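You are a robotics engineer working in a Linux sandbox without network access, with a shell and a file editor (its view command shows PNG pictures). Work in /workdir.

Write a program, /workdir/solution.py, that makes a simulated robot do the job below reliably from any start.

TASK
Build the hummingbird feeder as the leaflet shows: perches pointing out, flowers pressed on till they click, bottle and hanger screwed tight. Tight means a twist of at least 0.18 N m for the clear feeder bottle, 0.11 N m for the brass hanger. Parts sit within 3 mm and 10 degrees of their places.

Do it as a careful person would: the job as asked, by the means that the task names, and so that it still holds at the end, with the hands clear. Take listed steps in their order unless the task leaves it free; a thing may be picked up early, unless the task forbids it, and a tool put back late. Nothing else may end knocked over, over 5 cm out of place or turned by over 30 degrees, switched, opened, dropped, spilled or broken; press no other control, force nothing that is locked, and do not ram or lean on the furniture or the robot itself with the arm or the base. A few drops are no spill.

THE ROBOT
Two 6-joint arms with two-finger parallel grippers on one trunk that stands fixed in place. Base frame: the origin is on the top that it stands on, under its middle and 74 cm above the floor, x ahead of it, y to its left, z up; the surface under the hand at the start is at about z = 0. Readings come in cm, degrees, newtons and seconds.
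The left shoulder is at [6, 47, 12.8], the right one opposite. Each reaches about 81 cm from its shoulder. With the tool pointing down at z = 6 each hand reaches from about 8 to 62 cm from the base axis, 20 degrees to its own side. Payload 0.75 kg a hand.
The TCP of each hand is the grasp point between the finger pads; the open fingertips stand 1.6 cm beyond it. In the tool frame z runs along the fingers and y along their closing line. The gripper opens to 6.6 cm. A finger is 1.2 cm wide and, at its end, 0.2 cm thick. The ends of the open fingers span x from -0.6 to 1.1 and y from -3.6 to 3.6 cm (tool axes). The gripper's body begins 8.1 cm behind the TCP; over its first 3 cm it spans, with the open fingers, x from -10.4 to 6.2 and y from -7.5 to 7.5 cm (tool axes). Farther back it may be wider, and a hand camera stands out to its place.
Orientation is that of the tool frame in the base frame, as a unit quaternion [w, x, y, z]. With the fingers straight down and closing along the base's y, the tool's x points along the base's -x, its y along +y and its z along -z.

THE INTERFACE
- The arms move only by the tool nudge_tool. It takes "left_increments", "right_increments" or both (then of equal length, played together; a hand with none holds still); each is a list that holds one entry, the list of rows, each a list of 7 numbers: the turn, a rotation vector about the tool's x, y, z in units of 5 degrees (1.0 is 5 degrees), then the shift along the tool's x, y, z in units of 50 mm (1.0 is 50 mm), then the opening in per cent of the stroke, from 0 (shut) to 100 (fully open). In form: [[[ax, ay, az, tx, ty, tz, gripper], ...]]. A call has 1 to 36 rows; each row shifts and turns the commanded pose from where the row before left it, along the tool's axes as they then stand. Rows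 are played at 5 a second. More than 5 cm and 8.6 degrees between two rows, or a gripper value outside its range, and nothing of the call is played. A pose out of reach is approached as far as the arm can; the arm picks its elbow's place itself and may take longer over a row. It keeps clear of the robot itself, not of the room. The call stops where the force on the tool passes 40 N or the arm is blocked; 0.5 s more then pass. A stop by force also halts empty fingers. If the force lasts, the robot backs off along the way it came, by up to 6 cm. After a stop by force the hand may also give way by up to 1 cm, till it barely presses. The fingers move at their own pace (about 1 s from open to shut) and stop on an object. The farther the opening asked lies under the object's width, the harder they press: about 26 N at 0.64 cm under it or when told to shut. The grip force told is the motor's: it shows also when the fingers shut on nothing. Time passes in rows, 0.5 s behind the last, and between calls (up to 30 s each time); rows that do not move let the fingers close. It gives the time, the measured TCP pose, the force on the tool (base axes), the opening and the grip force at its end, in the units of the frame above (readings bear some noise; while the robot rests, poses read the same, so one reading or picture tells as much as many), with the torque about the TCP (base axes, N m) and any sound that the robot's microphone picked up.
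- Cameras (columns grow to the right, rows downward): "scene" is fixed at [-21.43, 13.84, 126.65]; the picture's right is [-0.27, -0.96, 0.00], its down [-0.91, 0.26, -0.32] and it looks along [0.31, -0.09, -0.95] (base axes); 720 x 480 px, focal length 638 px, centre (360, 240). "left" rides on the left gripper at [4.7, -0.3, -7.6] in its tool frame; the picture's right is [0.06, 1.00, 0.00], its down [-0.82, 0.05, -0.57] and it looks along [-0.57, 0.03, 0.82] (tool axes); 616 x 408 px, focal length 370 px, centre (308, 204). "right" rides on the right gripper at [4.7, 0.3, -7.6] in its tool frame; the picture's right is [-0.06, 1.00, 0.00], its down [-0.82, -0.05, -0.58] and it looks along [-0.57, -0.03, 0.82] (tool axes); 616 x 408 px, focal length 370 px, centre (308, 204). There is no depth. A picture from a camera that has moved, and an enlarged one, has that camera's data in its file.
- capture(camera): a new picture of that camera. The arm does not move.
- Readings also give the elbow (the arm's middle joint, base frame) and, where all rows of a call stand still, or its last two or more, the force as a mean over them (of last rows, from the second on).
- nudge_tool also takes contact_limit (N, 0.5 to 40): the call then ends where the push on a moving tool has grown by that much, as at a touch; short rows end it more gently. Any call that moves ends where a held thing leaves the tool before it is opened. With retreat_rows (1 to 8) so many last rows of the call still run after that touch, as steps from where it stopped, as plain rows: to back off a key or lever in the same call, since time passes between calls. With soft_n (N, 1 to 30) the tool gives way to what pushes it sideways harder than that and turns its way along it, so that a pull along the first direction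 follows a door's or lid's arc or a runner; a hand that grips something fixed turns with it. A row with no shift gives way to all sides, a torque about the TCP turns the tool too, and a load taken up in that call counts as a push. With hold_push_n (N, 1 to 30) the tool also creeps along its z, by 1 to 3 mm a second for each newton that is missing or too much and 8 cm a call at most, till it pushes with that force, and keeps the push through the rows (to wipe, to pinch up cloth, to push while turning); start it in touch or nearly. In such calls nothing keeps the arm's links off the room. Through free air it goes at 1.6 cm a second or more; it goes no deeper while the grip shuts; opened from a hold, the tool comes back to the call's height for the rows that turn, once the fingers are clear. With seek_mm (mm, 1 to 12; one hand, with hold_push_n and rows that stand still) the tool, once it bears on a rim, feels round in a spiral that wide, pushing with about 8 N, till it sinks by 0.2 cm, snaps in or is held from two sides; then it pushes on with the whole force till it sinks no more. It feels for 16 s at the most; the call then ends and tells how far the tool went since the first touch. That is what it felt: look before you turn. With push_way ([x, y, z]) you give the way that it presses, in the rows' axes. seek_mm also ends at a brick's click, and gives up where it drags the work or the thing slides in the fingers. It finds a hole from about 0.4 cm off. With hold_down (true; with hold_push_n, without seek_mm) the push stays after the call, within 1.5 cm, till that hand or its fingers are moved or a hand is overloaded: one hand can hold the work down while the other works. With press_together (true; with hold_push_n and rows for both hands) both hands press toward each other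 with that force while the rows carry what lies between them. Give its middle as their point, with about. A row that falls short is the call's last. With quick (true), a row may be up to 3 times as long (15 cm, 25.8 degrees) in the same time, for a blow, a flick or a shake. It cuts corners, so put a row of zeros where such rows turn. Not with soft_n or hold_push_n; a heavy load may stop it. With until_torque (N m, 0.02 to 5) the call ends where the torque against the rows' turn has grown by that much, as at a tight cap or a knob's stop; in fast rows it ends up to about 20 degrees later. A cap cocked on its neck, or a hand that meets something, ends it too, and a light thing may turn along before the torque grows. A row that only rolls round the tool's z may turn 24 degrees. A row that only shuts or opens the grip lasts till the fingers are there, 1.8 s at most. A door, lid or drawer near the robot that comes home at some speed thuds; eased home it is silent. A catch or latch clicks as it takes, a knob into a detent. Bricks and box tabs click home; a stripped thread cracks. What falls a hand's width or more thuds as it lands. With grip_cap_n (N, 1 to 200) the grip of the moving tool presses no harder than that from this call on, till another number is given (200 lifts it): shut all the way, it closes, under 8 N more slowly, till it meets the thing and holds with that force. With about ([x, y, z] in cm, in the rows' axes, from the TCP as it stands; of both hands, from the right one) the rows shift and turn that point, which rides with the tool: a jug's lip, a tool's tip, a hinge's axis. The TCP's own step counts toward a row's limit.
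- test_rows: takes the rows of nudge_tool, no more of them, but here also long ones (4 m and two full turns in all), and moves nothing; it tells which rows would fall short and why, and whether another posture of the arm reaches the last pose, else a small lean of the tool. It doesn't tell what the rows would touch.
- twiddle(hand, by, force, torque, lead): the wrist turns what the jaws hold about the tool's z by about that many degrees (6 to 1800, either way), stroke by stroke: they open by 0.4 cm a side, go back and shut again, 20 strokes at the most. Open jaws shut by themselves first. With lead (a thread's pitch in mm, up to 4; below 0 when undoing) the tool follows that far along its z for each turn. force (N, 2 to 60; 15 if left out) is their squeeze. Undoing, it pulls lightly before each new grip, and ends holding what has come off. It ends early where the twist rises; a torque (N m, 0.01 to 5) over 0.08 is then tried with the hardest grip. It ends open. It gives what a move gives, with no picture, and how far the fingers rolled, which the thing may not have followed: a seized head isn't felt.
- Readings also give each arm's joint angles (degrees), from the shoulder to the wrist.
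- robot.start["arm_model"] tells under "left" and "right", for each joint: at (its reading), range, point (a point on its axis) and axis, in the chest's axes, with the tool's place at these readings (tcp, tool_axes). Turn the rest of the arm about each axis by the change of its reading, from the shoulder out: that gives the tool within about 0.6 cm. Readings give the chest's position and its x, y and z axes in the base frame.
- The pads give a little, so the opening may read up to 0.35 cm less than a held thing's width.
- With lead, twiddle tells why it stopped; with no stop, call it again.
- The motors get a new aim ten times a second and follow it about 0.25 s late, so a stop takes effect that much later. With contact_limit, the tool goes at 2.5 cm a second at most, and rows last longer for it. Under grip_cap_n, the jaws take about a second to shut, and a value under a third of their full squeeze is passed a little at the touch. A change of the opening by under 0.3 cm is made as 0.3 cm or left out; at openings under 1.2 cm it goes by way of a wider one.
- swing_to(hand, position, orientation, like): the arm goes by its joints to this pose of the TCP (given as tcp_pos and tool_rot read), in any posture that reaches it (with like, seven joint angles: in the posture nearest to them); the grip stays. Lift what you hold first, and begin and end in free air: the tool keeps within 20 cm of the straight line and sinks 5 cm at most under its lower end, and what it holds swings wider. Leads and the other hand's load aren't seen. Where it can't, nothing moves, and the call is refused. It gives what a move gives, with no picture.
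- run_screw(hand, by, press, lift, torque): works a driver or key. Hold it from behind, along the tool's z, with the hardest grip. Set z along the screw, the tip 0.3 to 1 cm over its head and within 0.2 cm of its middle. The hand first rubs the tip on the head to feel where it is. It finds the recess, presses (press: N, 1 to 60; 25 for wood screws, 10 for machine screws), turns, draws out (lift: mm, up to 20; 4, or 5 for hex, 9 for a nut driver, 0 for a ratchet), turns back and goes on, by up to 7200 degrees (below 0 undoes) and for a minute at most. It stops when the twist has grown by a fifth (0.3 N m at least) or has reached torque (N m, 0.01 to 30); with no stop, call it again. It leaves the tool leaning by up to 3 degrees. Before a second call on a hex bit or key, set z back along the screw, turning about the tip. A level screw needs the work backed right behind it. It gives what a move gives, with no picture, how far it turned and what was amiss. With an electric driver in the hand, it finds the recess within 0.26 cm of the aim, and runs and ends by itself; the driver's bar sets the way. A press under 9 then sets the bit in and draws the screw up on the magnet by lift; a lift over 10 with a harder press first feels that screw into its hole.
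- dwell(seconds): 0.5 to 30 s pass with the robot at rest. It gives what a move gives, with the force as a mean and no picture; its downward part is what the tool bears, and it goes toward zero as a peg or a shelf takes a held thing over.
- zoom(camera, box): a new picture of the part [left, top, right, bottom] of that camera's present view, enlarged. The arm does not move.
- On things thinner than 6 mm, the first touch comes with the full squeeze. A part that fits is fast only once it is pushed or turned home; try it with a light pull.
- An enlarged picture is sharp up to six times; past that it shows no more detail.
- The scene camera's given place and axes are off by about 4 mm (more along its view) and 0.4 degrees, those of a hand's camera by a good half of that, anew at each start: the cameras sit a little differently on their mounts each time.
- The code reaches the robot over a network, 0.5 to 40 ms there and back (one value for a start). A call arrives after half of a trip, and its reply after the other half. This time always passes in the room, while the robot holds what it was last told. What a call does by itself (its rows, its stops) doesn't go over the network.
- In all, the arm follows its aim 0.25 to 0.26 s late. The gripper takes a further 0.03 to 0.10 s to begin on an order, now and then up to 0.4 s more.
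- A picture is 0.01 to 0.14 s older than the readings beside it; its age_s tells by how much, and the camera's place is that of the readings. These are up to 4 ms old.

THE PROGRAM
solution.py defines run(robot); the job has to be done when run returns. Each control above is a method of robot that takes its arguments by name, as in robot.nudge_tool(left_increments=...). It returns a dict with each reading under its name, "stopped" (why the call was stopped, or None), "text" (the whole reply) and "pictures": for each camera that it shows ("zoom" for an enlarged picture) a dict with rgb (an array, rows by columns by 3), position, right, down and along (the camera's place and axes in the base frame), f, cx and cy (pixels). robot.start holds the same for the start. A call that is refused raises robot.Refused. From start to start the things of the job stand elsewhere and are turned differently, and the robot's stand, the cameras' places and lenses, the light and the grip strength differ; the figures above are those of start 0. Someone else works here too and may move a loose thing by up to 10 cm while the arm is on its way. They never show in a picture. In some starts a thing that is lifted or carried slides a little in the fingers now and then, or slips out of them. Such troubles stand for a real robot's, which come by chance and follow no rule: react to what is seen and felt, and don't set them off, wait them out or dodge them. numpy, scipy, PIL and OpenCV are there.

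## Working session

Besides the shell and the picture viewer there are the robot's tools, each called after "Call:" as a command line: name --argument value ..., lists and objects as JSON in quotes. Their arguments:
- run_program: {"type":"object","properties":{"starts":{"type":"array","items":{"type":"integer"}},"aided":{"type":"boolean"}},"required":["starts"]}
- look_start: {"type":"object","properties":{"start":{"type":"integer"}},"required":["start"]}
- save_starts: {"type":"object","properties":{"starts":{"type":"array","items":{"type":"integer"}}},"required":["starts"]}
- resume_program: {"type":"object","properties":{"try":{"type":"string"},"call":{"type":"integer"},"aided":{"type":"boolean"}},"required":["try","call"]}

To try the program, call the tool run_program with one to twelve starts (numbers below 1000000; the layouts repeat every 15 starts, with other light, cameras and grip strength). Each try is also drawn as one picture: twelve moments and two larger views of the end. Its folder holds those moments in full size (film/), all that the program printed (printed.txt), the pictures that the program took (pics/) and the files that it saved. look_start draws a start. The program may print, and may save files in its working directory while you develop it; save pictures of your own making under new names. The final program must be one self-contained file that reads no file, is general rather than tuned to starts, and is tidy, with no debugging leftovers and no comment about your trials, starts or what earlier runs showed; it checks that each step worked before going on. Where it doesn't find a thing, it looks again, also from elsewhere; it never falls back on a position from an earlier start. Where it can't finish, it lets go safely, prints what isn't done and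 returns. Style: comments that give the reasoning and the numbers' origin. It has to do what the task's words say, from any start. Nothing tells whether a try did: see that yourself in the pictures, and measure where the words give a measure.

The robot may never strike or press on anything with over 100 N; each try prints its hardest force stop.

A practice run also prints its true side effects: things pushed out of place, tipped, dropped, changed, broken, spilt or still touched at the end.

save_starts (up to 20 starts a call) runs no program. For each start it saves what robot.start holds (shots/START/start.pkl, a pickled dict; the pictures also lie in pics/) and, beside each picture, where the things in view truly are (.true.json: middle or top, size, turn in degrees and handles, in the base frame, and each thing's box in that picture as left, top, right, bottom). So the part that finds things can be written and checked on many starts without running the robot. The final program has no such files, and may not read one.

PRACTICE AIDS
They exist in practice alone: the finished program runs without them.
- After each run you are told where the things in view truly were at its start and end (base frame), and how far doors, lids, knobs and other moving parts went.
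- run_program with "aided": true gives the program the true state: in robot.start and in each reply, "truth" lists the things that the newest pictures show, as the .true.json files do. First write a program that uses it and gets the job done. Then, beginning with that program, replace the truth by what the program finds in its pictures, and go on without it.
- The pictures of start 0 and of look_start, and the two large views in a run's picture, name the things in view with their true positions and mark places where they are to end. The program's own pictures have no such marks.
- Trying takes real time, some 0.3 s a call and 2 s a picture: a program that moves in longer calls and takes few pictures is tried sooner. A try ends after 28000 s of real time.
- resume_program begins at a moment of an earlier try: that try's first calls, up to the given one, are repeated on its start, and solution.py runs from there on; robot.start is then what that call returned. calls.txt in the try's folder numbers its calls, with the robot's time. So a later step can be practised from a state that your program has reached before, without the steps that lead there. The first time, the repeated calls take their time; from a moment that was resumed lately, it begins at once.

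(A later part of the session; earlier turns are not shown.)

```bash
cd /workdir; cat src/e_calib.py src/f_room.py src/g_find.py
```

```text
def calibrate(sightings, base):
    """Finds each arm's joint offsets and camera mount from fits of the standing base.

    sightings are (arm, joints, fit). The spreads are the robot's stated errors.
    Returns the base's pose and each sighting's misfit, in standard deviations.
    """
    arms = list({arm.side: arm for arm, _, _ in sightings}.values())
    spread = np.r_[10, 10, 1, np.tile(np.r_[np.full(6, 3 * DEG), np.full(3, 0.23), np.full(3, 0.3 * DEG)], len(arms))]
    # Even a perfect fit is only as good as the arm repeats: 0.3 mm and 0.1 degree.
    floor = np.diag(np.r_[np.full(3, 0.03), np.full(3, 0.1 * DEG)] ** 2)
    weights = [np.linalg.cholesky(np.linalg.inv(fit.covariance + floor)).T for _, _, fit in sightings]

    def misfits(values):
        frame = base @ upright(values[0], values[1], 0, values[2])
        for arm, own in zip(arms, values[3:].reshape(-1, 12)):
            arm.slip, arm.mount = own[:6].copy(), arm.told_mount @ step(own[6:])
        return frame, np.array([weight @ offset(fit.frame, inv(arm.forward(joints + arm.slip) @ arm.mount) @ frame)
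                                for weight, (arm, joints, fit) in zip(weights, sightings)])

    found = least_squares(lambda x: np.r_[misfits(x * spread)[1].ravel(), x], np.zeros(len(spread)),
                          loss="soft_l1", f_scale=2.5, max_nfev=40)
    frame, left = misfits(found.x * spread)
    return frame, norm(left)


# ----------------------------------------------------------------------------
# The room: what stands where, and ways for a hand through it.
# ----------------------------------------------------------------------------

class Trouble(Exception):
    """A step did not go as planned."""


def ring_of(radius, post):
    return [(*(radius * heading(k * FIFTH))[:2], *post) for k in range(5)]


# Upright posts (x, y, radius, top) that enclose each thing, in its own axes.
POSTS = {kind: np.array(posts, float) for kind, posts in dict(
    base=[(0, 0, 6.2, DECK_Z), (0, 0, 1.15, NECK_Z), *ring_of(PEG_R, (1.3, TAB_Z)),
          *ring_of(PEG_R, (0.5, PEG_Z)), *ring_of(NIPPLE_R, (0.4, NIPPLE_Z))],
    perch=[(0, 0, 1.1, 1.6), (1.9, 0, 0.6, 0.6), *((3.14, y, 0.55, 0.75) for y in (-1.7, -0.85, 0, 0.85, 1.7))],
    flower=[(0, 0, 1.4, 1.6)], gasket=[(0, 0, 1.9, 0.4)], cup=[(0, 0, 2.7, 2)],
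    rest=[(0, 0, 4.3, 0.8), *((x, 0, 0.8, RIDGE_Z) for x in (-2.3, 2.3))],
    bottle=[(0, 0, 2.8, LID_Z), (0, 0, 0.8, STUD_Z)], hanger=[(0, 0, 1.35, 4.2)]).items()}
# The robot's own mast (foot, clamp) and the feet and turrets of its arms.
FIXED = np.array([(0, 0, 5, 4), (0, 0, 4.5, 10), *((6, y, *post) for y in (47, -47) for post in ((10.3, 2), (6, 17)))])
POLE = np.array([(0, 0, 8), (-17, 0, 60)])
ROBOT = [*(Solid(lathe([(radius, 0), (radius, top)], 12, pose((x, y, 0))), DARK) for x, y, radius, top in FIXED),
         Solid(np.vstack([lathe([(2.3, 0)], 12, pose(POLE[0] + share * (POLE[1] - POLE[0]))) for share in (0, 0.3)]), DARK)]
# The robot won't let a hand into these bands round them (x, y, radius, middle, half height; mapped with test_rows).
BARRED = np.array([(0, 0, 6.2, 2.5, 3), (0, 0, 4.5, 8, 2.5), (6, 47, 11.6, 6.65, 1.8), (6, -47, 11.6, 6.65, 1.8)])


def posts_of(kind, frame):
    if tilt_of(frame) > 5 * DEG:
        solids = [solid.moved(frame) for solid in MODEL[kind]]
        return np.array([(*solid.middle[:2], solid.radius, solid.points[:, 2].max()) for solid in solids])
    return np.insert(apply(frame, POSTS[kind][:, [0, 1, 3]]), 2, POSTS[kind][:, 2], axis=1)


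def radius_of(kind):
    return (norm(POSTS[kind][:, :2]) + POSTS[kind][:, 2]).max()


def beyond(out, up):
    """The distance from a cylinder, given that from its side and that from its end."""
    return np.where((out > 0) & (up > 0), np.hypot(out, up), np.maximum(out, up))


def filled(xs, ys, zs):
    return block(*(np.linspace(low, high, int((high - low) / 2.2) + 2) for low, high in (xs, ys, zs)))


# The gripper's rail, the mount behind it, the camera and the wrist, in the tool's axes.
BODY = np.vstack([filled((-2.7, 2.7), (-7.5, 7.5), (-11, -8.1)), filled((-10.4, -2.7), (-3, 3), (-15, -10.5)),
                  filled((2.7, 6.2), (-2.5, 2.5), (-10, -7.5)), filled((-3, 3), (-3, 3), (-22, -13))])


def hand_points(opening, load=None):
    """Points on a hand and on what it holds, each with the room (cm) that it asks for."""
    points = [np.c_[BODY, np.full(len(BODY), 0.9)]]
    for back in (0, 0.8, 1.8, 3, 4.5, 6):  # the fingers grow wider and thicker from the tip
        ys = opening / 2 + np.array([0.1 * back, 0.25 + 0.32 * back])
        finger = block(np.linspace(-0.14 - 0.37 * back, 0.81 + 0.25 * back, 3), np.r_[ys, -ys], [1.62 - back])
        points.append(np.c_[finger, np.full(len(finger), 0.15 + 0.08 * back)])
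    for x, y, radius, top in POSTS[load.kind] if load else ():
        held = lathe([(radius, z) for z in np.linspace(0, top, int(top / 3) + 2)], 8, load.frame @ pose((x, y, 0)))
        points.append(np.c_[held, np.zeros(len(held))])
    return np.vstack(points)


class Thing:
    """Its frame is in the room when loose, on the base when built in, in the tool when held."""

    def __init__(self, kind, frame, astray=False):
        self.kind, self.frame, self.astray, self.fast, self.tries = kind, frame, astray, False, 0


class Room:
    def __init__(self):
        self.base = self.leaflet = self.rest = None
        self.loose, self.built = [], []

    def placed(self, without=None, base=None):
        """The kind and pose of all things but one; with base, as if the feeder stood at that pose."""
        base = self.base.frame if base is None else base
        placed = [(self.base, base), *((thing, base @ thing.frame) for thing in self.built),
                  *((thing, thing.frame) for thing in (self.rest, *self.loose) if thing)]
        return [(thing.kind, frame) for thing, frame in placed if thing is not without]

    def posts(self, without=None, base=None):
        return np.vstack([FIXED, *(posts_of(kind, frame) for kind, frame in self.placed(without, base))])

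    def around(self, point, without=None):
        """What may hide a part at this point, or be taken for it."""
        return [(kind, frame) for kind, frame in self.placed(without)
                if norm((frame[:3, 3] - point)[:2]) < radius_of(kind) + 8]

    def count(self, kind):
        return sum(thing.kind == kind for thing in self.loose + self.built)

    def free_seats(self, kind):
        return [seat for seat in SEATS[kind][0] if all(
            thing.kind != kind or norm(thing.frame[:2, 3] - seat[:2, 3]) > 1 for thing in self.built)]

    def gaps(self, points, posts):
        """How far each point is from the nearest post, the mast's pole or the leaflet."""
        gap = beyond(norm(points[:, None, :2] - posts[:, :2]) - posts[:, 2], points[:, 2:] - posts[:, 3]).min(1)
        along = (POLE[1] - POLE[0]) / norm(POLE[1] - POLE[0])
        gap = np.minimum(gap, norm(np.cross(points - POLE[0], along)) - 2.3)
        if self.leaflet is not None:
            x, y, z = apply(inv(self.leaflet), points).T
            faces = [(z - 1) * np.sin(LEAN) - x * np.cos(LEAN), -x, np.abs(y) - 22, z - 26.5, x - 19.3]
            gap = np.minimum(gap, np.max(faces, axis=0) - 0.7)  # its place is known less well
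        return gap

    def clearance(self, arm, tool, points, posts):
        """The room to spare (cm) for a hand at this pose; far below 0 if its arm can't take it."""
        joints = arm.inverse(tool) - arm.slip
        elbow = arm.links(joints)[0]
        # A nearly straight arm is weak, and an elbow that leans far back may meet a wall.
        if (((joints < arm.range[0] + 3 * DEG) | (joints > arm.range[1] - 3 * DEG)).any() or joints[2] < 24 * DEG
                or abs(elbow[1]) > abs(arm.shoulder[1]) + 10 or elbow[0] < arm.shoulder[0] - 16):
            return -10.0
        placed, told = (apply(frame, points[:, :3]) for frame in (tool, arm.forward(joints)))
        barred = beyond(norm(told[:, None, :2] - BARRED[:, :2]) - BARRED[:, 2], np.abs(told[:, 2:] - BARRED[:, 3]) - BARRED[:, 4])
        barred[points[:, 3] == 0] = np.inf  # the robot knows nothing of a load
        table = placed[:, 2] + 0.6 * (points[:, 3] < 0.5)  # fingertips and loads go right down to it
        return (np.min([self.gaps(placed, posts), barred.min(1), table], axis=0) - points[:, 3]).min()

    def route(self, arm, goal):
        """The stops of the lowest, plainest way to a pose that keeps 1.2 cm to spare, or None."""
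        points, posts, start = hand_points(max(arm.opening, arm.width), arm.load), self.posts(), arm.hand
        spare = [self.clearance(arm, tool, points, posts) for tool in (start, goal)]
        if spare[1] < 0:
            return None

        def need(tool):
            """Less room will do near an end that has less itself."""
            return min(1.2, *(least - 0.2 + max(0, norm(end[:3, 3] - tool[:3, 3]) - 3) * max(0.25, -least / 3)
                              for least, end in zip(spare, (start, goal))))

        def free(stops):
            tools = arm.path([start, *stops], 2.0)
            return all(self.clearance(arm, tool, points, posts) > need(tool) for tool in tools[::-3] + tools)

        for via in (None, (22, 24), (20, 10), (30, 36), (14, 20), (24, 0)):
            for height in (0, 9, 13, 17, 21, 26, 31):
                above = [raised(end, max(0, height - end[2, 3])) for end in (start, goal)]
                if via is None:
                    ways = [above]
                else:
                    middle = [pose((via[0], arm.sign * via[1], max(height, 9)), end[:3, :3]) for end in (start, goal)]
                    ways = [middle, [above[0], *middle, above[1]], [above[0], *middle], [*middle, above[1]]]
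                for way in ways:
                    if free([*way, goal]):
                        return [*way, goal]
        return None


# ----------------------------------------------------------------------------
# Finding: pictures are laid out as a plan of the table and searched for shapes.
# ----------------------------------------------------------------------------

SCALE, CORNER, EXTENT = 4, np.array([-25.0, -55.0]), (340, 440)  # px a cm, cm, px

Look = namedtuple("Look", "count colour height period stencils fits")

# For each part: how many there are, the colour and the height that it shows from
# above, the turn after which it looks the same again (0: it is round), and at how
# many turns within that its shape is tried, and then its edges.
LOOKS = dict(base=Look(1, RED, 1.5, FIFTH, 9, 1), perch=Look(5, GREEN, 0.7, 2 * np.pi, 24, 1),
             flower=Look(5, YELLOW, 1.4, FIFTH, 1, 3), gasket=Look(1, DARK, 0.3, 0, 1, 1),
             bottle=Look(1, RED, 11, 0, 1, 1), cup=Look(1, RED, 1.4, 0, 1, 1),
             hanger=Look(1, BRASS, 1.2, np.pi, 1, 6), rest=Look(1, CLEAR, 0.8, np.pi, 1, 12))
PARTS = ("perch", "flower", "gasket", "bottle", "cup", "hanger")
RIVALS = dict(flower="hanger", hanger="flower")  # alike in colour and size: the better fit wins


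def balance(views):
    """Sets one camera's gain so that the wooden top, which fills most views, has its usual colour."""
    rgb = np.vstack([view.rgb[:view.height // 2].reshape(-1, 3)[::23] for view in views]) + 1
    r, g, b = rgb.T
    wood = rgb[(r > 50) & (g > 0.68 * r) & (g < r) & (b < 0.72 * g) & (b > 0.3 * g)]
    gain = np.float32([190, 158, 86] / np.median(wood, axis=0) if len(wood) > 1000 else np.ones(3))
    views[0].arm.gain = views[0].arm.gain * gain
    for view in views:
        view.rgb *= gain


def stencil(kind, yaw):
    """Weights on the plan that sum a part's own colour, and weights for a band round it."""
    colour, size = LOOKS[kind].colour, int(radius_of(kind) * SCALE) + 5
    top = np.zeros((2 * size + 1,) * 2, np.uint8)
    for solid in sorted(MODEL[kind], key=lambda solid: solid.points[:, 2].max()):
        if solid.colour in (colour, WHITE):
            corners = (apply(upright(0, 0, 0, yaw), solid.points)[:, :2] * SCALE + size) * 16
            cv2.fillConvexPoly(top, cv2.convexHull(corners.astype(np.int32)), int(solid.colour == colour), shift=4)
    band = cv2.dilate(top, cv2.getStructuringElement(cv2.MORPH_ELLIPSE, (9, 9))) - top
    return np.float32(top / top.sum()), np.float32(band / band.sum())


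def layer(views, images, height):
    """What an image for each view shows on average at each place on the plan, at this height."""
    total, weight = np.zeros((2, *EXTENT[::-1]), np.float32)
    grid = np.array([[1 / SCALE, 0, CORNER[0]], [0, 1 / SCALE, CORNER[1]], [0, 0, height], [0, 0, 1]])
    for view, image in zip(views, images):
        warp = np.array([[view.f, 0, view.centre[0]], [0, view.f, view.centre[1]], [0, 0, 1]]) @ inv(view.camera)[:3] @ grid
        depth = warp[2, 0] * np.arange(EXTENT[0]) + warp[2, 1] * np.arange(EXTENT[1])[:, None] + warp[2, 2]
        like, free = (cv2.warpPerspective(np.float32(one), warp, EXTENT, flags=cv2.INTER_LINEAR | cv2.WARP_INVERSE_MAP)
                      for one in (image, view.free))
        free *= (depth > 4) * (depth < 70) * (30 / np.maximum(depth, 15)) ** 2  # near views count more
        total, weight = total + like * free, weight + free
    return total / np.maximum(weight, 1e-6)


def peaks(scores, least, apart):
    """Up to nine places (x, y, which plan) that score best on a stack of plans, so many cm apart."""
    best, which, found = np.max(scores, axis=0), np.argmax(scores, axis=0), []
    while best.max() > least and len(found) < 9:
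        row, column = np.unravel_index(best.argmax(), best.shape)
        found.append((*(CORNER + np.array([column, row]) / SCALE), which[row, column]))
        cv2.circle(best, (int(column), int(row)), int(apart * SCALE), 0, -1)
    return found


def candidates(views, kind, foot=0.0):
    """Poses at which the views show something like this part standing, the likeliest first."""
    _, colour, height, period, turns, _ = LOOKS[kind]
    like, white = (layer(views, [view.like(one) for view in views], foot + height) for one in (colour, WHITE))
    scores = []
    for yaw in np.arange(turns) * period / turns:
        own, band = stencil(kind, yaw)
        # White paper all round marks a drawing on the leaflet.
        scores.append(cv2.filter2D(like, -1, own - 0.7 * band) - cv2.filter2D(white, -1, 0.7 * band))
    return [upright(x, y, foot, turn * period / turns) for x, y, turn in peaks(scores, 0.22, radius_of(kind) + 0.5)]


def blobs(views, kind, known, heights, near, within):
    """Points so near to one at which the views agree on a part's colour, known things apart."""
    colour, radius = LOOKS[kind].colour, POSTS[kind][0, 2]
    alike = (colour, LOOKS[RIVALS.get(kind, kind)].colour, WHITE, CLEAR)  # drawings, and what glass refracts
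    known = [(ROBOT, np.eye(4)), *(([solid for solid in MODEL[name] if solid.colour in alike], frame) for name, frame in known)]
    images = [view.like(colour) * view.beside([(solids, inv(view.camera) @ frame) for solids, frame in known])
              for view in views]
    area = norm(CORNER + np.mgrid[:EXTENT[0], :EXTENT[1]].T / SCALE - near[:2]) < within
    scores = [area * cv2.GaussianBlur(layer(views, images, z) ** 3, (0, 0), 0.7 * SCALE * radius) for z in heights]
    return [np.array([x, y, heights[level]]) for x, y, level in peaks(scores, 0.04, 2.5 * radius)]


def shown(view, kind, frame):
    """The share of a part that lies in a view and is not behind the fingers."""
    points = apply(inv(view.camera) @ frame, np.vstack([solid.points[::5] for solid in MODEL[kind]]))
    pixels = view.project(points)
    columns, rows = pixels[view.inside(pixels, 2) & (points[:, 2] > 2)].astype(int).T
    return view.free[rows, columns].sum() / len(points)


def locate(view, kind, frame, spread, others=(), turns=1, reaches=(12, 8, 5, 3, 2.5), shape=None):
    """Fits a part near a pose in the room (spread in cm and degrees); the fit's .place is its pose there."""
    eye, spread = inv(view.camera), np.array(spread) * [1, 1, 1, DEG, DEG, DEG]
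    others = [view.fingers, *view.load, *((MODEL[name], eye @ place) for name, place in others)]
    guesses = [frame @ upright(0, 0, 0, (k - turns // 2) * LOOKS[kind].period / turns) for k in range(turns)]
    fit = max((Fit(view, shape or MODEL[kind], eye @ guess, spread, others, reaches) for guess in guesses),
              key=lambda fit: fit.quality)
    fit.place = view.camera @ fit.frame
    return fit


def confirm(views, kind, frame, others=()):
    """The fit of a part near a pose in the first of the three nearest views that shows it, or None."""
    good = sorted((view for view in views if shown(view, kind, frame) > 0.8),
                  key=lambda view: norm(view.camera[:3, 3] - frame[:3, 3]))
    for view in good[:3]:
        fit = locate(view, kind, frame, (0.7, 0.7, 0.1, 0.3, 0.3, 15), others, LOOKS[kind].fits, (16, 10, 6, 3, 2.5))
        if fit.quality > 0.5:
            return fit
    return None


def find(views, kind):
    """The poses of the parts of a kind that stand upright in the views, the surest first."""
    found = []
    for foot in (RIDGE_Z, 0) if kind == "gasket" else (0,):  # on its rest, or else fallen off it
        fits = [] if found else filter(None, (confirm(views, kind, frame) for frame in candidates(views, kind, foot)))
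        for fit in sorted(fits, key=lambda fit: -fit.quality):
            if all(norm(fit.place[:2, 3] - other[:2, 3]) > 1.5 for other in found):
                rival = kind in RIVALS and confirm(views, RIVALS[kind], flat(fit.place))
                found += [] if rival and rival.quality > fit.quality else [flat(fit.place, foot)]
    return found


def find_anyhow(views, kind, point, others):
    """The pose of a part that lies any way up, with its hub near a point, or None.

    Orientations 20 degrees apart are fitted roughly; the best of them then in all views in turn.
    """
    hub, rough = pose((0, 0, -MODEL[kind][0].middle[2])), []
    for tilt in np.arange(0, 91 if kind == "gasket" else 181, 20) * DEG:  # a ring is alike from both sides
        for way, spin in product(np.linspace(0, 2 * np.pi, int(18 * np.sin(tilt)) + 1, endpoint=False),
                                 np.arange(0, LOOKS[kind].period + 0.01, 37 * DEG)):
            frame = pose(point, rot(tilt * heading(way)) @ rot(spin * EZ)) @ hub
            sunk, view = max(0, -lowest(kind, frame)), views[len(rough) % len(views)]
            if sunk < 3:
                rough.append(locate(view, kind, raised(frame, sunk), (0.5, 0.5, 0.5, 10, 10, 15), reaches=(24, 14, 8, 4)))
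    best, found = 0.5, None
    for fit in sorted(rough, key=lambda fit: -fit.quality)[:24]:
        for size, reaches in ((0.3, (16, 10, 6, 3)), (0.1, (8, 5, 3, 2.5))):
            qualities = []
            for view in views:
                fit = locate(view, kind, fit.place, size * np.array([1, 1, 1, 20, 20, 20]), others, reaches=reaches)
                qualities.append(fit.quality)
        if np.mean(qualities) > best and lowest(kind, fit.place) > -0.8:
            best, found = np.mean(qualities), fit.place
    return found


def find_leaflet(views):
    """The pose of the leaflet's lower edge, x into the page: white within its rim, no white below."""
    def on_page(across, up):
        return [(v * np.sin(LEAN), u, 0.8 + v * np.cos(LEAN)) for u in across for v in up]

    row = np.linspace(-20, 20, 11)
    column = np.linspace(2, 14, 6)
    points = np.array([*on_page(row, [0.8, 3]), *on_page([-20.2, 20.2], column),
                       *on_page([-22, 22], column), *((x, u, 0) for u in row for x in (-0.8, -3))])
    sign = np.repeat([1, -1], len(points) // 2)
    centre, best = np.array([18.0, 0, 0]), 0
    for size, counts in (((2, 3, 6 * DEG), (21, 12, 30)), ((0.7, 1, 2 * DEG), (3, 3, 3)), ((0.25, 0.35, 0.7 * DEG), (3, 3, 3))):
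        trials = centre + block(*(np.arange(-n, n + 1) * s for s, n in zip(size, counts)))
        trials = trials[np.cos(trials[:, 2]) * np.sign(trials[:, 0] - 15) > 0.8]  # it faces the work
        cos, sin = np.cos(trials[:, 2:]), np.sin(trials[:, 2:])
        placed = np.stack([trials[:, :1] + cos * points[:, 0] - sin * points[:, 1],
                           trials[:, 1:2] + sin * points[:, 0] + cos * points[:, 1], points[:, 2] + 0 * cos], -1)
        total, weight = np.zeros((2, *placed.shape[:2]))
        for view in views:
            seen = apply(inv(view.camera), placed)
            pixels = view.project(seen)
            within = view.inside(pixels) & (seen[..., 2] > 5)
            columns, rows = pixels[within].astype(int).T
            weight[within] += view.free[rows, columns]
            total[within] += view.free[rows, columns] * view.like(WHITE)[rows, columns]
        white = total / (weight + 0.3)
        scores = (white * sign).sum(1) / (sign > 0).sum()
        centre, best = trials[scores.argmax()], scores.max()
    return upright(*centre[:2], 0, centre[2]) if best > 0.25 else None
```

```bash
cd /workdir; cat src/h_hands.py
```

```text
# ----------------------------------------------------------------------------
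# Getting about, getting to know the table, and taking and leaving things.
# ----------------------------------------------------------------------------

Grip = namedtuple("Grip", "on_part on_pad opening width release pitches")

# Where the pads close, on the part and as (x, z) in the tool; the opening before the
# grip, in it and after it; and the hand's pitches (degrees), the best first.
# What is screwed in lies on the tool's axis, so that the last joint alone turns it.
# The rubber ring is taken by its wall, so that it stays round.
GRIPS = dict(base=Grip((0, 0, 3.2), (0.3, 1.0), 4.0, 2.11, 3.6, (0,)),
             perch=Grip((0, 0, 1.2), (0.3, 1.14), 3.6, 1.52, 2.8, (10, 20, 0, -10, 30, -20)),
             flower=Grip((0.27, 0, 1.45), (0.1, 0.75), 4.4, 2.45, 3.8, (0, 10, -10, 20, 30)),
             gasket=Grip((0, 1.53, 0.2), (0.33, 1.28), 1.6, 0.65, 1.3, (0, 10, -10)),
             bottle=Grip((0, 0, 10), (0, 0.42), STROKE, 5.45, STROKE, (0,)),
             cup=Grip((0, 0, 1.5), (0.2, 0.82), STROKE, 5.15, STROKE, (0, 10, -10, 20)),
             hanger=Grip((0, 0, 0.9), (0, 1.17), 4.0, 2.25, 3.2, (0,)))
FEEDER_R = 11.1  # to the ends of the perches' bars


def grip_pose(kind, pitch, yaw=0.0):
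    """The tool's pose in a part's axes."""
    point, (pad_x, pad_z) = GRIPS[kind][:2]
    return upright(0, 0, 0, yaw) @ hand_pose(point, 0, pitch * DEG) @ pose((-pad_x, 0, -pad_z))


def any_grips(kind, frame):
    """Grips with level jaws for a part that lies any way up, each with how ill it fits; the best first.

    Near the mast or a turret the hand has to lean far out, even if the jaws then meet the part askew.
    """
    (point, (pad_x, pad_z)), square, grips = GRIPS[kind][:2], dict(perch=90, flower=36).get(kind, 0.1) * DEG, []
    for yaw, pitch in product(np.arange(0, 360, 6) * DEG, np.r_[0, 15, -15, np.arange(30, 55, 8), -np.arange(30, 55, 8)] * DEG):
        grip = inv(frame) @ hand_pose((0, 0, 0), yaw_of(frame) + yaw, pitch)
        turn, askew = np.arctan2(-grip[0, 1], grip[1, 1]), np.arcsin(abs(grip[2, 1]))
        grip[:3, 3] = rot(turn * EZ) @ point - grip[:3, :3] @ (pad_x, 0, pad_z)
        grips.append(((np.arccos(-np.clip(grip[2, 2], -1, 1)) + 1.25 * abs(wrap(turn, square)) + 3 * askew) / (10 * DEG), grip))
    return sorted(grips, key=lambda option: option[0])


def sinking(kind, tool):
    """By how much a hand at a part has to rise for its fingertips to stay off the table."""
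    return 0.06 - apply(tool, hand_points(GRIPS[kind].opening)[:, :3])[:, 2].min()


def standing(kind, grip):
    """The pose, over the origin, in which a part held so is as upright as the hand's body allows."""
    for angle in sorted(range(-180, 180, 2), key=abs):
        frame = pose(axes=rot(angle * DEG * grip[:3, 1]))
        frame[2, 3] = max(-lowest(kind, frame), sinking(kind, frame @ grip))
        tool = frame @ grip
        if -tool[2, 2] > np.cos(56 * DEG) and apply(tool, BODY)[:, 2].min() > 1:
            return frame
    raise Trouble(f"the {kind} can't be stood up")


def turns_of(kind, frame):
    """The poses in which a part looks the same; twelve for a round one."""
    period = LOOKS[kind].period or 30 * DEG
    return [frame @ upright(0, 0, 0, k * period) for k in range(round(2 * np.pi / period))]


class Worker:
    def __init__(self, robot):
        self.arms, self.room, self.busy = [Arm(robot, side) for side in ("left", "right")], Room(), None
        self.tried, self.mishaps = None, []  # the last (arm, pose) gone to, and those where trouble followed

    def nearest(self, point):
        return min(self.arms, key=lambda arm: norm(point - arm.shoulder))

    def move(self, arm, *stops, **options):
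        if not arm.go(*stops, **options):
            raise Trouble(f"the {arm.side} arm was stopped: {arm.reply['stopped'] or 'out of reach'}")

    def travel(self, arm, goal):
        """Takes a hand to a pose by a free way. One arm works at a time; the other is parked."""
        if self.busy not in (None, arm):
            self.park(self.busy)
        self.busy, self.tried, stops = arm, (arm, goal), self.room.route(arm, goal)
        if stops is None:
            raise Trouble(f"there is no free way for the {arm.side} arm")
        self.move(arm, *stops)

    def park(self, arm):
        self.travel(arm, hand_pose((30, 47 * arm.sign, 30), 0))
        self.busy = None

    def effort(self, arm, tool, points, posts, limit=56, rise=2):
        """How awkward a pose is (inf: not to be had): stretched, cramped, or with the wrist wound up.

        The hand comes along its fingers; to set a thing down, it needs room to rise as well.
        """
        reach = norm((tool[:3, 3] - arm.length * tool[:3, 2] - arm.shoulder)[:2])
        way = (tool, raised(tool, rise), backed(tool, 3), backed(tool, 5))
        if reach > limit or any(self.room.clearance(arm, one, points, posts) < 0 for one in way):
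            return np.inf
        body = self.room.clearance(arm, tool, points[:len(BODY)], posts)
        failed = sum(one is arm and norm((other - tool)[:2, 3]) < 3 and norm(offset(other, tool)[3:]) < 8 * DEG
                     for one, other in self.mishaps)
        return (0.3 * max(0, reach - 44) + max(0, 2 - body) + (arm.inverse(tool)[5] / np.pi) ** 2
                + (0, 1.5, 5, np.inf)[min(failed, 3)])

    def view_of(self, point, distance, arm=None, yaws=np.arange(12) * 30 * DEG, pitch=15, roll=0):
        """A picture from this far, with the point in its upper half, which the fingers leave free."""
        options, posts = [], self.room.posts()
        for one in [arm] if arm else [one for one in self.arms if one.load] or self.arms:
            one.opening = one.opening if one.load else STROKE
            points = hand_points(max(one.opening, one.width), one.load)
            sight = np.array([-0.3, 0.42, 0.86] if one.load else [-0.33, 0, 0.94])  # past the load, if any
            for yaw, farther in product(yaws, (0, 5, 10)):
                tool = hand_pose((0, 0, 0), yaw, pitch * DEG) @ pose(axes=rot((roll * DEG, 0, 0)))
                tool[:3, 3] = point - apply(tool, one.mount[:3, 3] + (distance + farther) * sight)
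                if self.room.clearance(one, tool, points, posts) > 1:
                    turn = abs(one.inverse(tool)[5] - one.joints[5])
                    options.append((self.effort(one, tool, points, posts) + turn + farther / 2 + 2 * (one is not self.busy),
                                    one, tool))
        for effort, one, tool in sorted(options, key=lambda option: option[0])[:3]:
            if effort < np.inf and self.room.route(one, tool):
                self.travel(one, tool)
                return one.look()
        return None

    def overview(self, aside=0):
        """Pictures of the whole table, with the fingertips above the leaflet's top at 26.5 cm."""
        self.busy = None
        for arm in self.arms:
            arm.opening = STROKE
            self.move(arm, raised(arm.hand, max(0, 29 - arm.hand[2, 3])), hand_pose((30, 47 * arm.sign, 30), 0))
        views = []
        for arm in self.arms:
            for x, y, yaw, pitch in ((30, 32, -100, 10), (24, 18, -160, 10), (12, 16, -60, 15),
                                     (26, 14, -15, 5), (32, 20, 50, 10), (16, 8, 95, 15)):
                self.move(arm, hand_pose((x + aside, y * arm.sign, 29.5), (yaw - 3 * aside) * arm.sign * DEG, pitch * DEG),
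                          pace=4.2)
                views.append(arm.look())
            self.move(arm, hand_pose((30, 47 * arm.sign, 30), 0), pace=4.2)
            balance([view for view in views if view.arm is arm])
        return views

    def get_bearings(self, aside=0):
        """Calibrates both arms on the base, first from high up, then from near; finds all things."""
        room, views, sightings = self.room, self.overview(aside), []

        def note(view, spread):
            fits = [locate(view, "base", frame, spread, turns=3, reaches=(16, 12, 8, 5, 3, 2.5, 2.5))
                    for frame in candidates([view], "base")[:2] if shown(view, "base", frame) > 0.6]
            for fit in sorted(fits, key=lambda fit: -fit.quality)[:1]:
                if fit.quality > 0.5:
                    room.base = room.base or Thing("base", flat(fit.place))
                    same = min(turns_of("base", fit.place), key=lambda frame: norm(offset(frame, room.base.frame)[3:]))
                    sightings.append((view.arm, view.joints, locate(view, "base", same, spread, reaches=(3, 2.5))))

        room.base = None
        for view in views:
            note(view, (2, 2, 2, 5, 5, 8))  # the hands truly lie up to 6 degrees off their readings
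        if len(sightings) < 2:
            raise Trouble("the feeder's base is not to be seen")
        room.base.frame = calibrate(sightings, room.base.frame)[0]
        room.leaflet = find_leaflet(views)
        self.take_stock(views)
        for arm in self.arms:
            bearing = np.arctan2(*(room.base.frame[:3, 3] - arm.shoulder)[1::-1])
            for turn, pitch, roll in ((130, 5, -8), (65, 20, 8), (0, -5, 0), (-65, 20, -8), (-130, 5, 8)):
                view = self.view_of(room.base.frame[:3, 3], 21, arm, [bearing + arm.sign * turn * DEG], pitch, roll)
                if view:
                    views.append(view)
                    note(view, (1, 1, 1, 2, 2, 8))
        room.base.frame, misfits = calibrate(sightings, room.base.frame)
        # Six numbers that each miss by one deviation make a misfit of 2.4.
        if any(sum(misfit < 4 for misfit, seen in zip(misfits, sightings) if seen[0] is arm) < 4 for arm in self.arms):
            raise Trouble("the pictures of the base do not agree")
        room.leaflet = find_leaflet(views)
        self.take_stock(views)

    def take_stock(self, views, kinds=PARTS):
        """Puts what the views show in the place of the loose parts that they ought to show."""
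        room = self.room
        for kind in kinds:
            built = [room.base.frame @ thing.frame for thing in room.built if thing.kind == kind]
            seen = [frame for frame in find(views, kind) if norm(frame[:2, 3] - room.base.frame[:2, 3]) > 6.5
                    and all(norm(frame[:2, 3] - other[:2, 3]) > 2 for other in built)]
            unseen = [thing.frame for thing in room.loose if thing.kind == kind and not thing.astray
                      and all(shown(view, kind, thing.frame) < 0.9 for view in views)
                      and all(norm(thing.frame[:2, 3] - frame[:2, 3]) > 2 for frame in seen)]
            room.loose = [thing for thing in room.loose if thing.kind != kind]
            room.loose += [Thing(kind, frame) for frame in (seen + unseen)[:LOOKS[kind].count - len(built)]]
            for frame in seen:
                fit = confirm(views, "rest", flat(frame), [(kind, frame)]) if frame[2, 3] else None
                room.rest = Thing("rest", flat(fit.place)) if fit else room.rest

    def views_of(self, point, distance, pitch):
        """Pictures of a point from as many of three sides as the arms can get to."""
        sides = np.arange(12).reshape(3, 4)[:, :3] * 30 * DEG
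        return [view for yaws in sides for view in [self.view_of(point, distance, yaws=yaws, pitch=pitch)] if view]

    def examine(self, kind, point, thing=None):
        """Finds out from near how a part lies at about this point; thing is the part, if it was seen standing."""
        room, views = self.room, self.views_of(point, 17 + POSTS[kind][:, 3].max(), -10)
        others = room.around(point, thing)
        hub, *_ = *blobs(views, kind, others, np.arange(max(0.4, point[2] - 3), point[2] + 4, 0.4), point, 3.5), point
        frame = find_anyhow(views, kind, hub, others) if views else None
        if frame is None or any(name == kind and norm((other - frame)[:3, 3]) < 1 for name, other in others):
            return
        room.loose = [other for other in room.loose if other is not thing]
        # A gasket that hangs on the neck's chamfer leans by up to 30 degrees, and can be pushed down.
        play, lean = (0.4, 32) if kind == "gasket" else (0.2, 6)
        for seat in room.free_seats(kind):
            miss = offset(room.base.frame @ seat, frame)
            if (norm(miss[:2]) < play and abs(miss[2]) < 2 and tilt_of(frame) < lean * DEG
                    and (kind != "perch" or abs(miss[5]) < 10 * DEG)):
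                return room.built.append(Thing(kind, seat))
        foot = RIDGE_Z * (kind == "gasket" and frame[2, 3] > 1)
        stands = tilt_of(frame) < 8 * DEG and abs(frame[2, 3] - foot) < 0.8
        astray = not stands or norm((frame - room.base.frame)[:2, 3]) < FEEDER_R
        room.loose.append(Thing(kind, flat(frame, foot) if stands else frame, astray))

    def search(self, kind, near):
        """Looks for a missing part round where it was last, then all over the table, then on its seats."""
        room, known = self.room, [thing.frame[:3, 3] for thing in self.room.loose if not thing.astray]
        seats = [(room.base.frame @ seat)[:3, 3] + EZ for seat in room.free_seats(kind)]
        for everywhere in (False, True):
            if everywhere and self.busy:
                self.park(self.busy)
            views = self.overview(aside=len(self.mishaps) % 3 * 3) if everywhere else self.views_of(near * (1, 1, 0), 34, 15)
            self.take_stock(views, [kind])
            for thing in list(room.loose):  # upside down it may look much the same
                if thing.kind == kind and all(norm(thing.frame[:3, 3] - point) > 1 for point in known):
                    self.examine(kind, thing.frame[:3, 3] + EZ, thing)
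            leaflet = [] if room.leaflet is None else [("leaflet", room.leaflet)]
            points = blobs(views, kind, room.placed() + leaflet, [1, 2, 3.5, *(seat[2] for seat in seats[:1])],
                           *((20 * EX, 42) if everywhere else (near, 16)))[:3]
            for point in points + sorted(seats, key=lambda seat: norm(seat - near)) * everywhere:
                if room.count(kind) < LOOKS[kind].count:
                    self.examine(kind, point)
            if room.count(kind) == LOOKS[kind].count:
                return

    def see_base(self, view):
        """Finds the base anew in a picture, near where it was. False if it isn't there.

        The bottle hides much of it; from then on, all that is fixed to it counts too.
        Screwing may spin it, but by then it looks the same every fifth of a turn.
        """
        room, frame = self.room, flat(self.room.base.frame)
        screwed = any(thing.kind == "bottle" for thing in room.built)
        fixed = [thing for thing in room.built if screwed and thing.fast and thing.kind in ("perch", "flower", "bottle")]
        shape = MODEL["base"] + [solid.moved(thing.frame) for thing in fixed for solid in MODEL[thing.kind]]
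        # Half hidden, it shows little more than 0.45 of its edges; where it isn't, 0.2 at most.
        for wide, needed in ((False, 0.55), (True, None), (False, 0.42)):
            spread, reaches = (0.8, (24, 16, 10, 6, 3)) if wide else (0.2, (8, 5, 3, 2.5))
            fit = locate(view, "base", frame, (spread, spread, 0.08, 0.2, 0.2, 5 if screwed else 7 * spread),
                         [(thing.kind, frame @ thing.frame) for thing in room.built if thing not in fixed],
                         6 if screwed else 1, reaches, shape)
            if wide:
                frame = flat(fit.place)
            elif fit.quality > needed:
                room.base.frame = fit.place
                return True
        return False

    def refind_base(self):
        room = self.room
        for yaws in (np.arange(12) * 30 * DEG, np.arange(6) * 30 * DEG, np.arange(6, 12) * 30 * DEG):
            view, last = self.view_of(room.base.frame[:3, 3], 32, yaws=yaws), room.base.frame
            for frame in [last, *candidates([view], "base")[:2]] if view else ():
                room.base.frame = min(turns_of("base", frame), key=lambda other: norm(offset(other, last)[3:]))
                if self.see_base(view):
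                    return
            room.base.frame = last
        raise Trouble("the base is not to be found")

    def take(self, arm, thing, grip):
        """Picks up a loose part with the tool at this pose in the part's axes."""
        kind, room = thing.kind, self.room
        arm.opening = GRIPS[kind].opening
        self.travel(arm, backed(thing.frame @ grip, 5))
        spread = (0.3, 0.3, 0.3, 3, 3, 3) if thing.astray else (0.6, 0.6, 0.08, 0.2, 0.2, 6 if LOOKS[kind].period else 0.01)
        fit = locate(arm.look(), kind, thing.frame, spread, room.around(thing.frame[:3, 3], thing) if thing.astray else (),
                     reaches=(24, 16, 10, 6, 3, 2.5))
        if fit.quality < (0.4 if thing.astray else 0.55):
            room.loose.remove(thing)
            raise Trouble(f"the {kind} is no longer where it was")
        thing.frame = fit.place if thing.astray else flat(fit.place, fit.place[2, 3])
        goal = thing.frame @ grip
        goal = raised(goal, max(0, sinking(kind, goal)))
        self.move(arm, backed(goal, 2.4))
        # The gasket is only 0.4 cm high: a light push makes sure that the fingers are down beside it.
        if not (arm.approach(backed(goal, 0.7), 0.1, 2, backed) and arm.lean(3 * (kind == "gasket"), goal, pace=0.4)):
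            raise Trouble(f"the hand met something on its way to the {kind}")
        room.loose.remove(thing)
        self.close(arm, kind, thing.frame, grip)
        self.move(arm, backed(arm.goal, 3), pace=1.5)

    def close(self, arm, kind, frame, grip):
        """Shuts the fingers on a part at this pose. The jaws centre it and square it."""
        arm.taken = inv(grip)
        arm.taken[[0, 2], 3] = (inv(arm.hand) @ frame)[[0, 2], 3]
        arm.load = Thing(kind, arm.taken)
        arm.grip(0)
        arm.first_width = arm.width
        if not self.holds(arm, anyhow=True):
            raise Trouble(f"the fingers missed the {kind}")

    def holds(self, arm, anyhow=False):
        """Whether the fingers stand as wide as their load is; the pads give by up to 0.35 cm.

        A part that slips out falls faster than they shut. If they catch it by a thin end, it
        stands on something already, and is best let go.
        """
        if arm.load is None or arm.opening > 0 or arm.width < max(0.25, arm.first_width / 2):
            return False
        return anyhow or abs(arm.width - GRIPS[arm.load.kind].width) < 0.35

    def see_load(self, arm, view):
        """Finds how the held part sits in the fingers, and whether it has slid there."""
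        kind, eye = arm.load.kind, view.camera @ inv(arm.mount)
        turn, view.load = 1.5 if LOOKS[kind].period else 0.01, []
        fit = locate(view, kind, eye @ arm.taken, (0.1, 0.04, 0.07, 0.7, 1.2, turn), reaches=(10, 6, 3, 2.5))
        slid = locate(view, kind, eye @ arm.taken, (0.4, 0.1, 0.3, 2, 6, turn), reaches=(24, 16, 10, 6, 3, 2.5))
        # A shift along the line of sight hardly shows, so it takes better proof than others.
        if slid.quality > fit.quality + 0.05 + 0.35 * abs(norm(slid.frame[:3, 3]) - norm(fit.frame[:3, 3])):
            fit, arm.taken = slid, inv(eye) @ slid.place
        if fit.quality < 0.2 or not self.holds(arm):
            raise Trouble(f"the {kind} is not seen in the fingers")
        arm.load.frame, view.load = inv(eye) @ fit.place, [(MODEL[kind], fit.frame)]
        return fit.place

    def release(self, arm):
        arm.grip(GRIPS[arm.load.kind].release if arm.load else arm.opening)
        if arm.width < arm.opening - 0.15:  # the fingers' backs bear on something, which they would lift
            arm.grip(arm.width - 0.3)
        arm.load = None

    def let_go(self, arm):
        """Opens the fingers without a load on them, and lifts them clear. Returns the part's pose."""
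        frame = arm.hand @ arm.load.frame
        arm.relax()
        self.release(arm)
        self.move(arm, backed(arm.hand, 5), pace=2)
        return frame

    def put_down(self, arm, spot):
        """Stands the held part on a spot. One that can't be turned that far at once is left to tip over there."""
        kind = arm.load.kind
        with suppress(Trouble):
            self.see_load(arm, arm.look())
        if not self.holds(arm, anyhow=True):
            raise Trouble(f"the {kind} has left the fingers")
        grip = inv(arm.load.frame)
        goal = spot @ standing(kind, grip) @ grip
        self.travel(arm, backed(goal, 3))
        self.move(arm, raised(goal, 0.3), pace=1)
        arm.lean(2, goal)
        frame = self.let_go(arm)
        fit = locate(arm.look(), kind, flat(frame), (0.4, 0.4, 0.08, 0.2, 0.2, 6), reaches=(24, 16, 10, 6, 3, 2.5))
        if fit.quality < 0.6 or tilt_of(frame) > 45 * DEG:
            raise Trouble(f"the {kind} does not stand yet")
        self.room.loose.append(Thing(kind, flat(fit.place)))

    def free_spot(self, kind, near, uses, without=None, lane=()):
        """The handiest place near a point for these (arm, grip), best with 2.5 cm of bare table round the part."""
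        points, posts = hand_points(GRIPS[kind].opening), self.room.posts(without)
        feeder = [(*point[:2], FEEDER_R, 3) for point in (self.room.base.frame[:3, 3], *lane)]
        spots = block(np.arange(0, 41, 2), np.arange(-40, 41, 2), [0.5])
        spare = self.room.gaps(spots, np.vstack([posts, feeder])) - radius_of(kind)
        costs = 0.25 * norm((spots - near)[:, :2]) + 6 * np.maximum(0, 2.5 - spare)
        least, best = np.inf, None
        for k, yaw in product([k for k in np.argsort(costs) if spare[k] > 0.5], np.arange(8) * 45 * DEG):
            frame, cost = upright(*spots[k, :2], 0, yaw), costs[k]
            for arm, grip in uses:
                cost += self.effort(arm, frame @ grip, points, posts) if cost < least else 0
            if cost < least:
                least, best = cost, frame
        if best is None:
            raise Trouble(f"there is no room to put the {kind} down")
        return best

    def lay_aside(self, arm):
        """Puts the held part down where it can be taken again."""
        kind, grip = arm.load.kind, inv(arm.load.frame)
        self.put_down(arm, self.free_spot(kind, arm.hand[:3, 3], [(arm, standing(kind, grip) @ grip)]))

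    def shift(self, thing, user, lane=()):
        """Stands a loose part on a free spot where the arm that needs it can take it well."""
        kind, posts = thing.kind, self.room.posts(thing)
        points, least, best = hand_points(GRIPS[kind].opening), np.inf, None
        for (cost, grip), arm in product(any_grips(kind, thing.frame), self.arms):
            cost += self.effort(arm, thing.frame @ grip, points, posts, rise=0) if cost < least else 0
            if cost < least:
                least, best = cost, (arm, grip)
        if best is None:
            raise Trouble(f"the {kind} is out of reach")
        arm, grip = best
        uses = [(arm, standing(kind, grip) @ grip), (user, grip_pose(kind, GRIPS[kind].pitches[0]))]
        spot = self.free_spot(kind, thing.frame[:3, 3], uses, thing, lane)
        self.take(arm, thing, grip)
        self.put_down(arm, spot)

    def shift_base(self, goal):
        """Lifts the base by its neck, just off the table, and sets it down at this pose."""
        room, points = self.room, hand_points(GRIPS["base"].opening)
        start = flat(room.base.frame)
        change = np.r_[goal[:2, 3] - start[:2, 3], 0, wrap(yaw_of(goal) - yaw_of(start))]
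        way = [upright(*(np.r_[start[:3, 3], yaw_of(start)] + share * change)) for share in np.linspace(0, 1, 9)]
        options, posts = [], room.posts(room.base)
        posts = posts[norm(posts[:, :2] - start[:2, 3]) > FEEDER_R - 0.5]  # what is built in rides along
        for arm, yaw in product(self.arms, np.arange(24) * 15 * DEG):
            tools = [frame @ grip_pose("base", 0, yaw) for frame in way]
            if np.abs(np.diff([arm.inverse(tool)[5] for tool in tools])).max() < np.pi:
                options.append((max(self.effort(arm, tool, points, posts, 58) for tool in tools) + (arm is not self.busy),
                                arm, grip_pose("base", 0, yaw)))
        effort, arm, grip = min(options, key=lambda option: option[0])
        if effort == np.inf:
            raise Trouble("the base can't be taken by its neck")
        arm.opening = GRIPS["base"].opening
        self.travel(arm, raised(start @ grip, 5))
        if not self.see_base(arm.look()):
            raise Trouble("the base is no longer where it was")
        start = flat(room.base.frame)
        self.move(arm, raised(start @ grip, 2.2))
        arm.approach(start @ grip, 0.15, 2)
        try:
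            self.close(arm, "base", start, grip)
            self.move(arm, *(raised(frame @ grip, 0.6) for frame in (start, *way[1:])), pace=2)
            self.move(arm, raised(goal @ grip, 0.05), pace=0.5)
        finally:
            room.base.frame = flat(self.let_go(arm))
        if not self.see_base(arm.look()):
            self.refind_base()

    def make_room(self, arm):
        """Brings the base within easy reach of an arm, with room all round for the perches."""
        room, here = self.room, flat(self.room.base.frame)
        fixed = np.vstack([FIXED, *([(*room.rest.frame[:2, 3], 4.3, 2)] if room.rest else [])])
        loose = [thing for thing in room.loose if thing.kind != "gasket"]

        def lane(spot):
            return np.linspace(here[:3, 3], spot, 6) + EZ / 2

        def spare(spot, posts):
            """The room to spare at the end; on the way there may be as little as there is now."""
            gaps = room.gaps(lane(spot), posts) - FEEDER_R
            return min(gaps[-1], gaps.min() if gaps.min() < gaps[0] - 0.1 else np.inf)

        def in_way(spot):
            return [thing for thing, posts in zip(loose, own) if spare(spot, posts) < 0.4 * (thing.kind == "bottle")]

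        def cost(spot):
            """In the same coin as effort(). Past 50 cm from the shoulder the arm is too weak for screwing."""
            reach, way = norm((spot - arm.shoulder)[:2]), norm(spot - here[:3, 3])
            return (0.5 * max(0, reach - 46) + 3 * max(0, reach - 50.5) + max(0, 1.5 - spare(spot, fixed))
                    + sum(6 if thing.kind == "bottle" else 3 for thing in in_way(spot)) + 0.1 * way + (way > 0))

        own = [posts_of(thing.kind, thing.frame) for thing in loose]
        spots = here[:3, 3] + block(np.arange(-6, 7), np.arange(-14, 15), [0])
        spot = min((spot for spot in spots if spare(spot, fixed) > 0.4), default=here[:3, 3], key=cost)
        for thing in in_way(spot):
            self.shift(thing, self.nearest(thing.frame[:3, 3]), lane(spot))
        if norm(spot - here[:3, 3]) > 0:
            self.shift_base(upright(*spot, yaw_of(here)))
```

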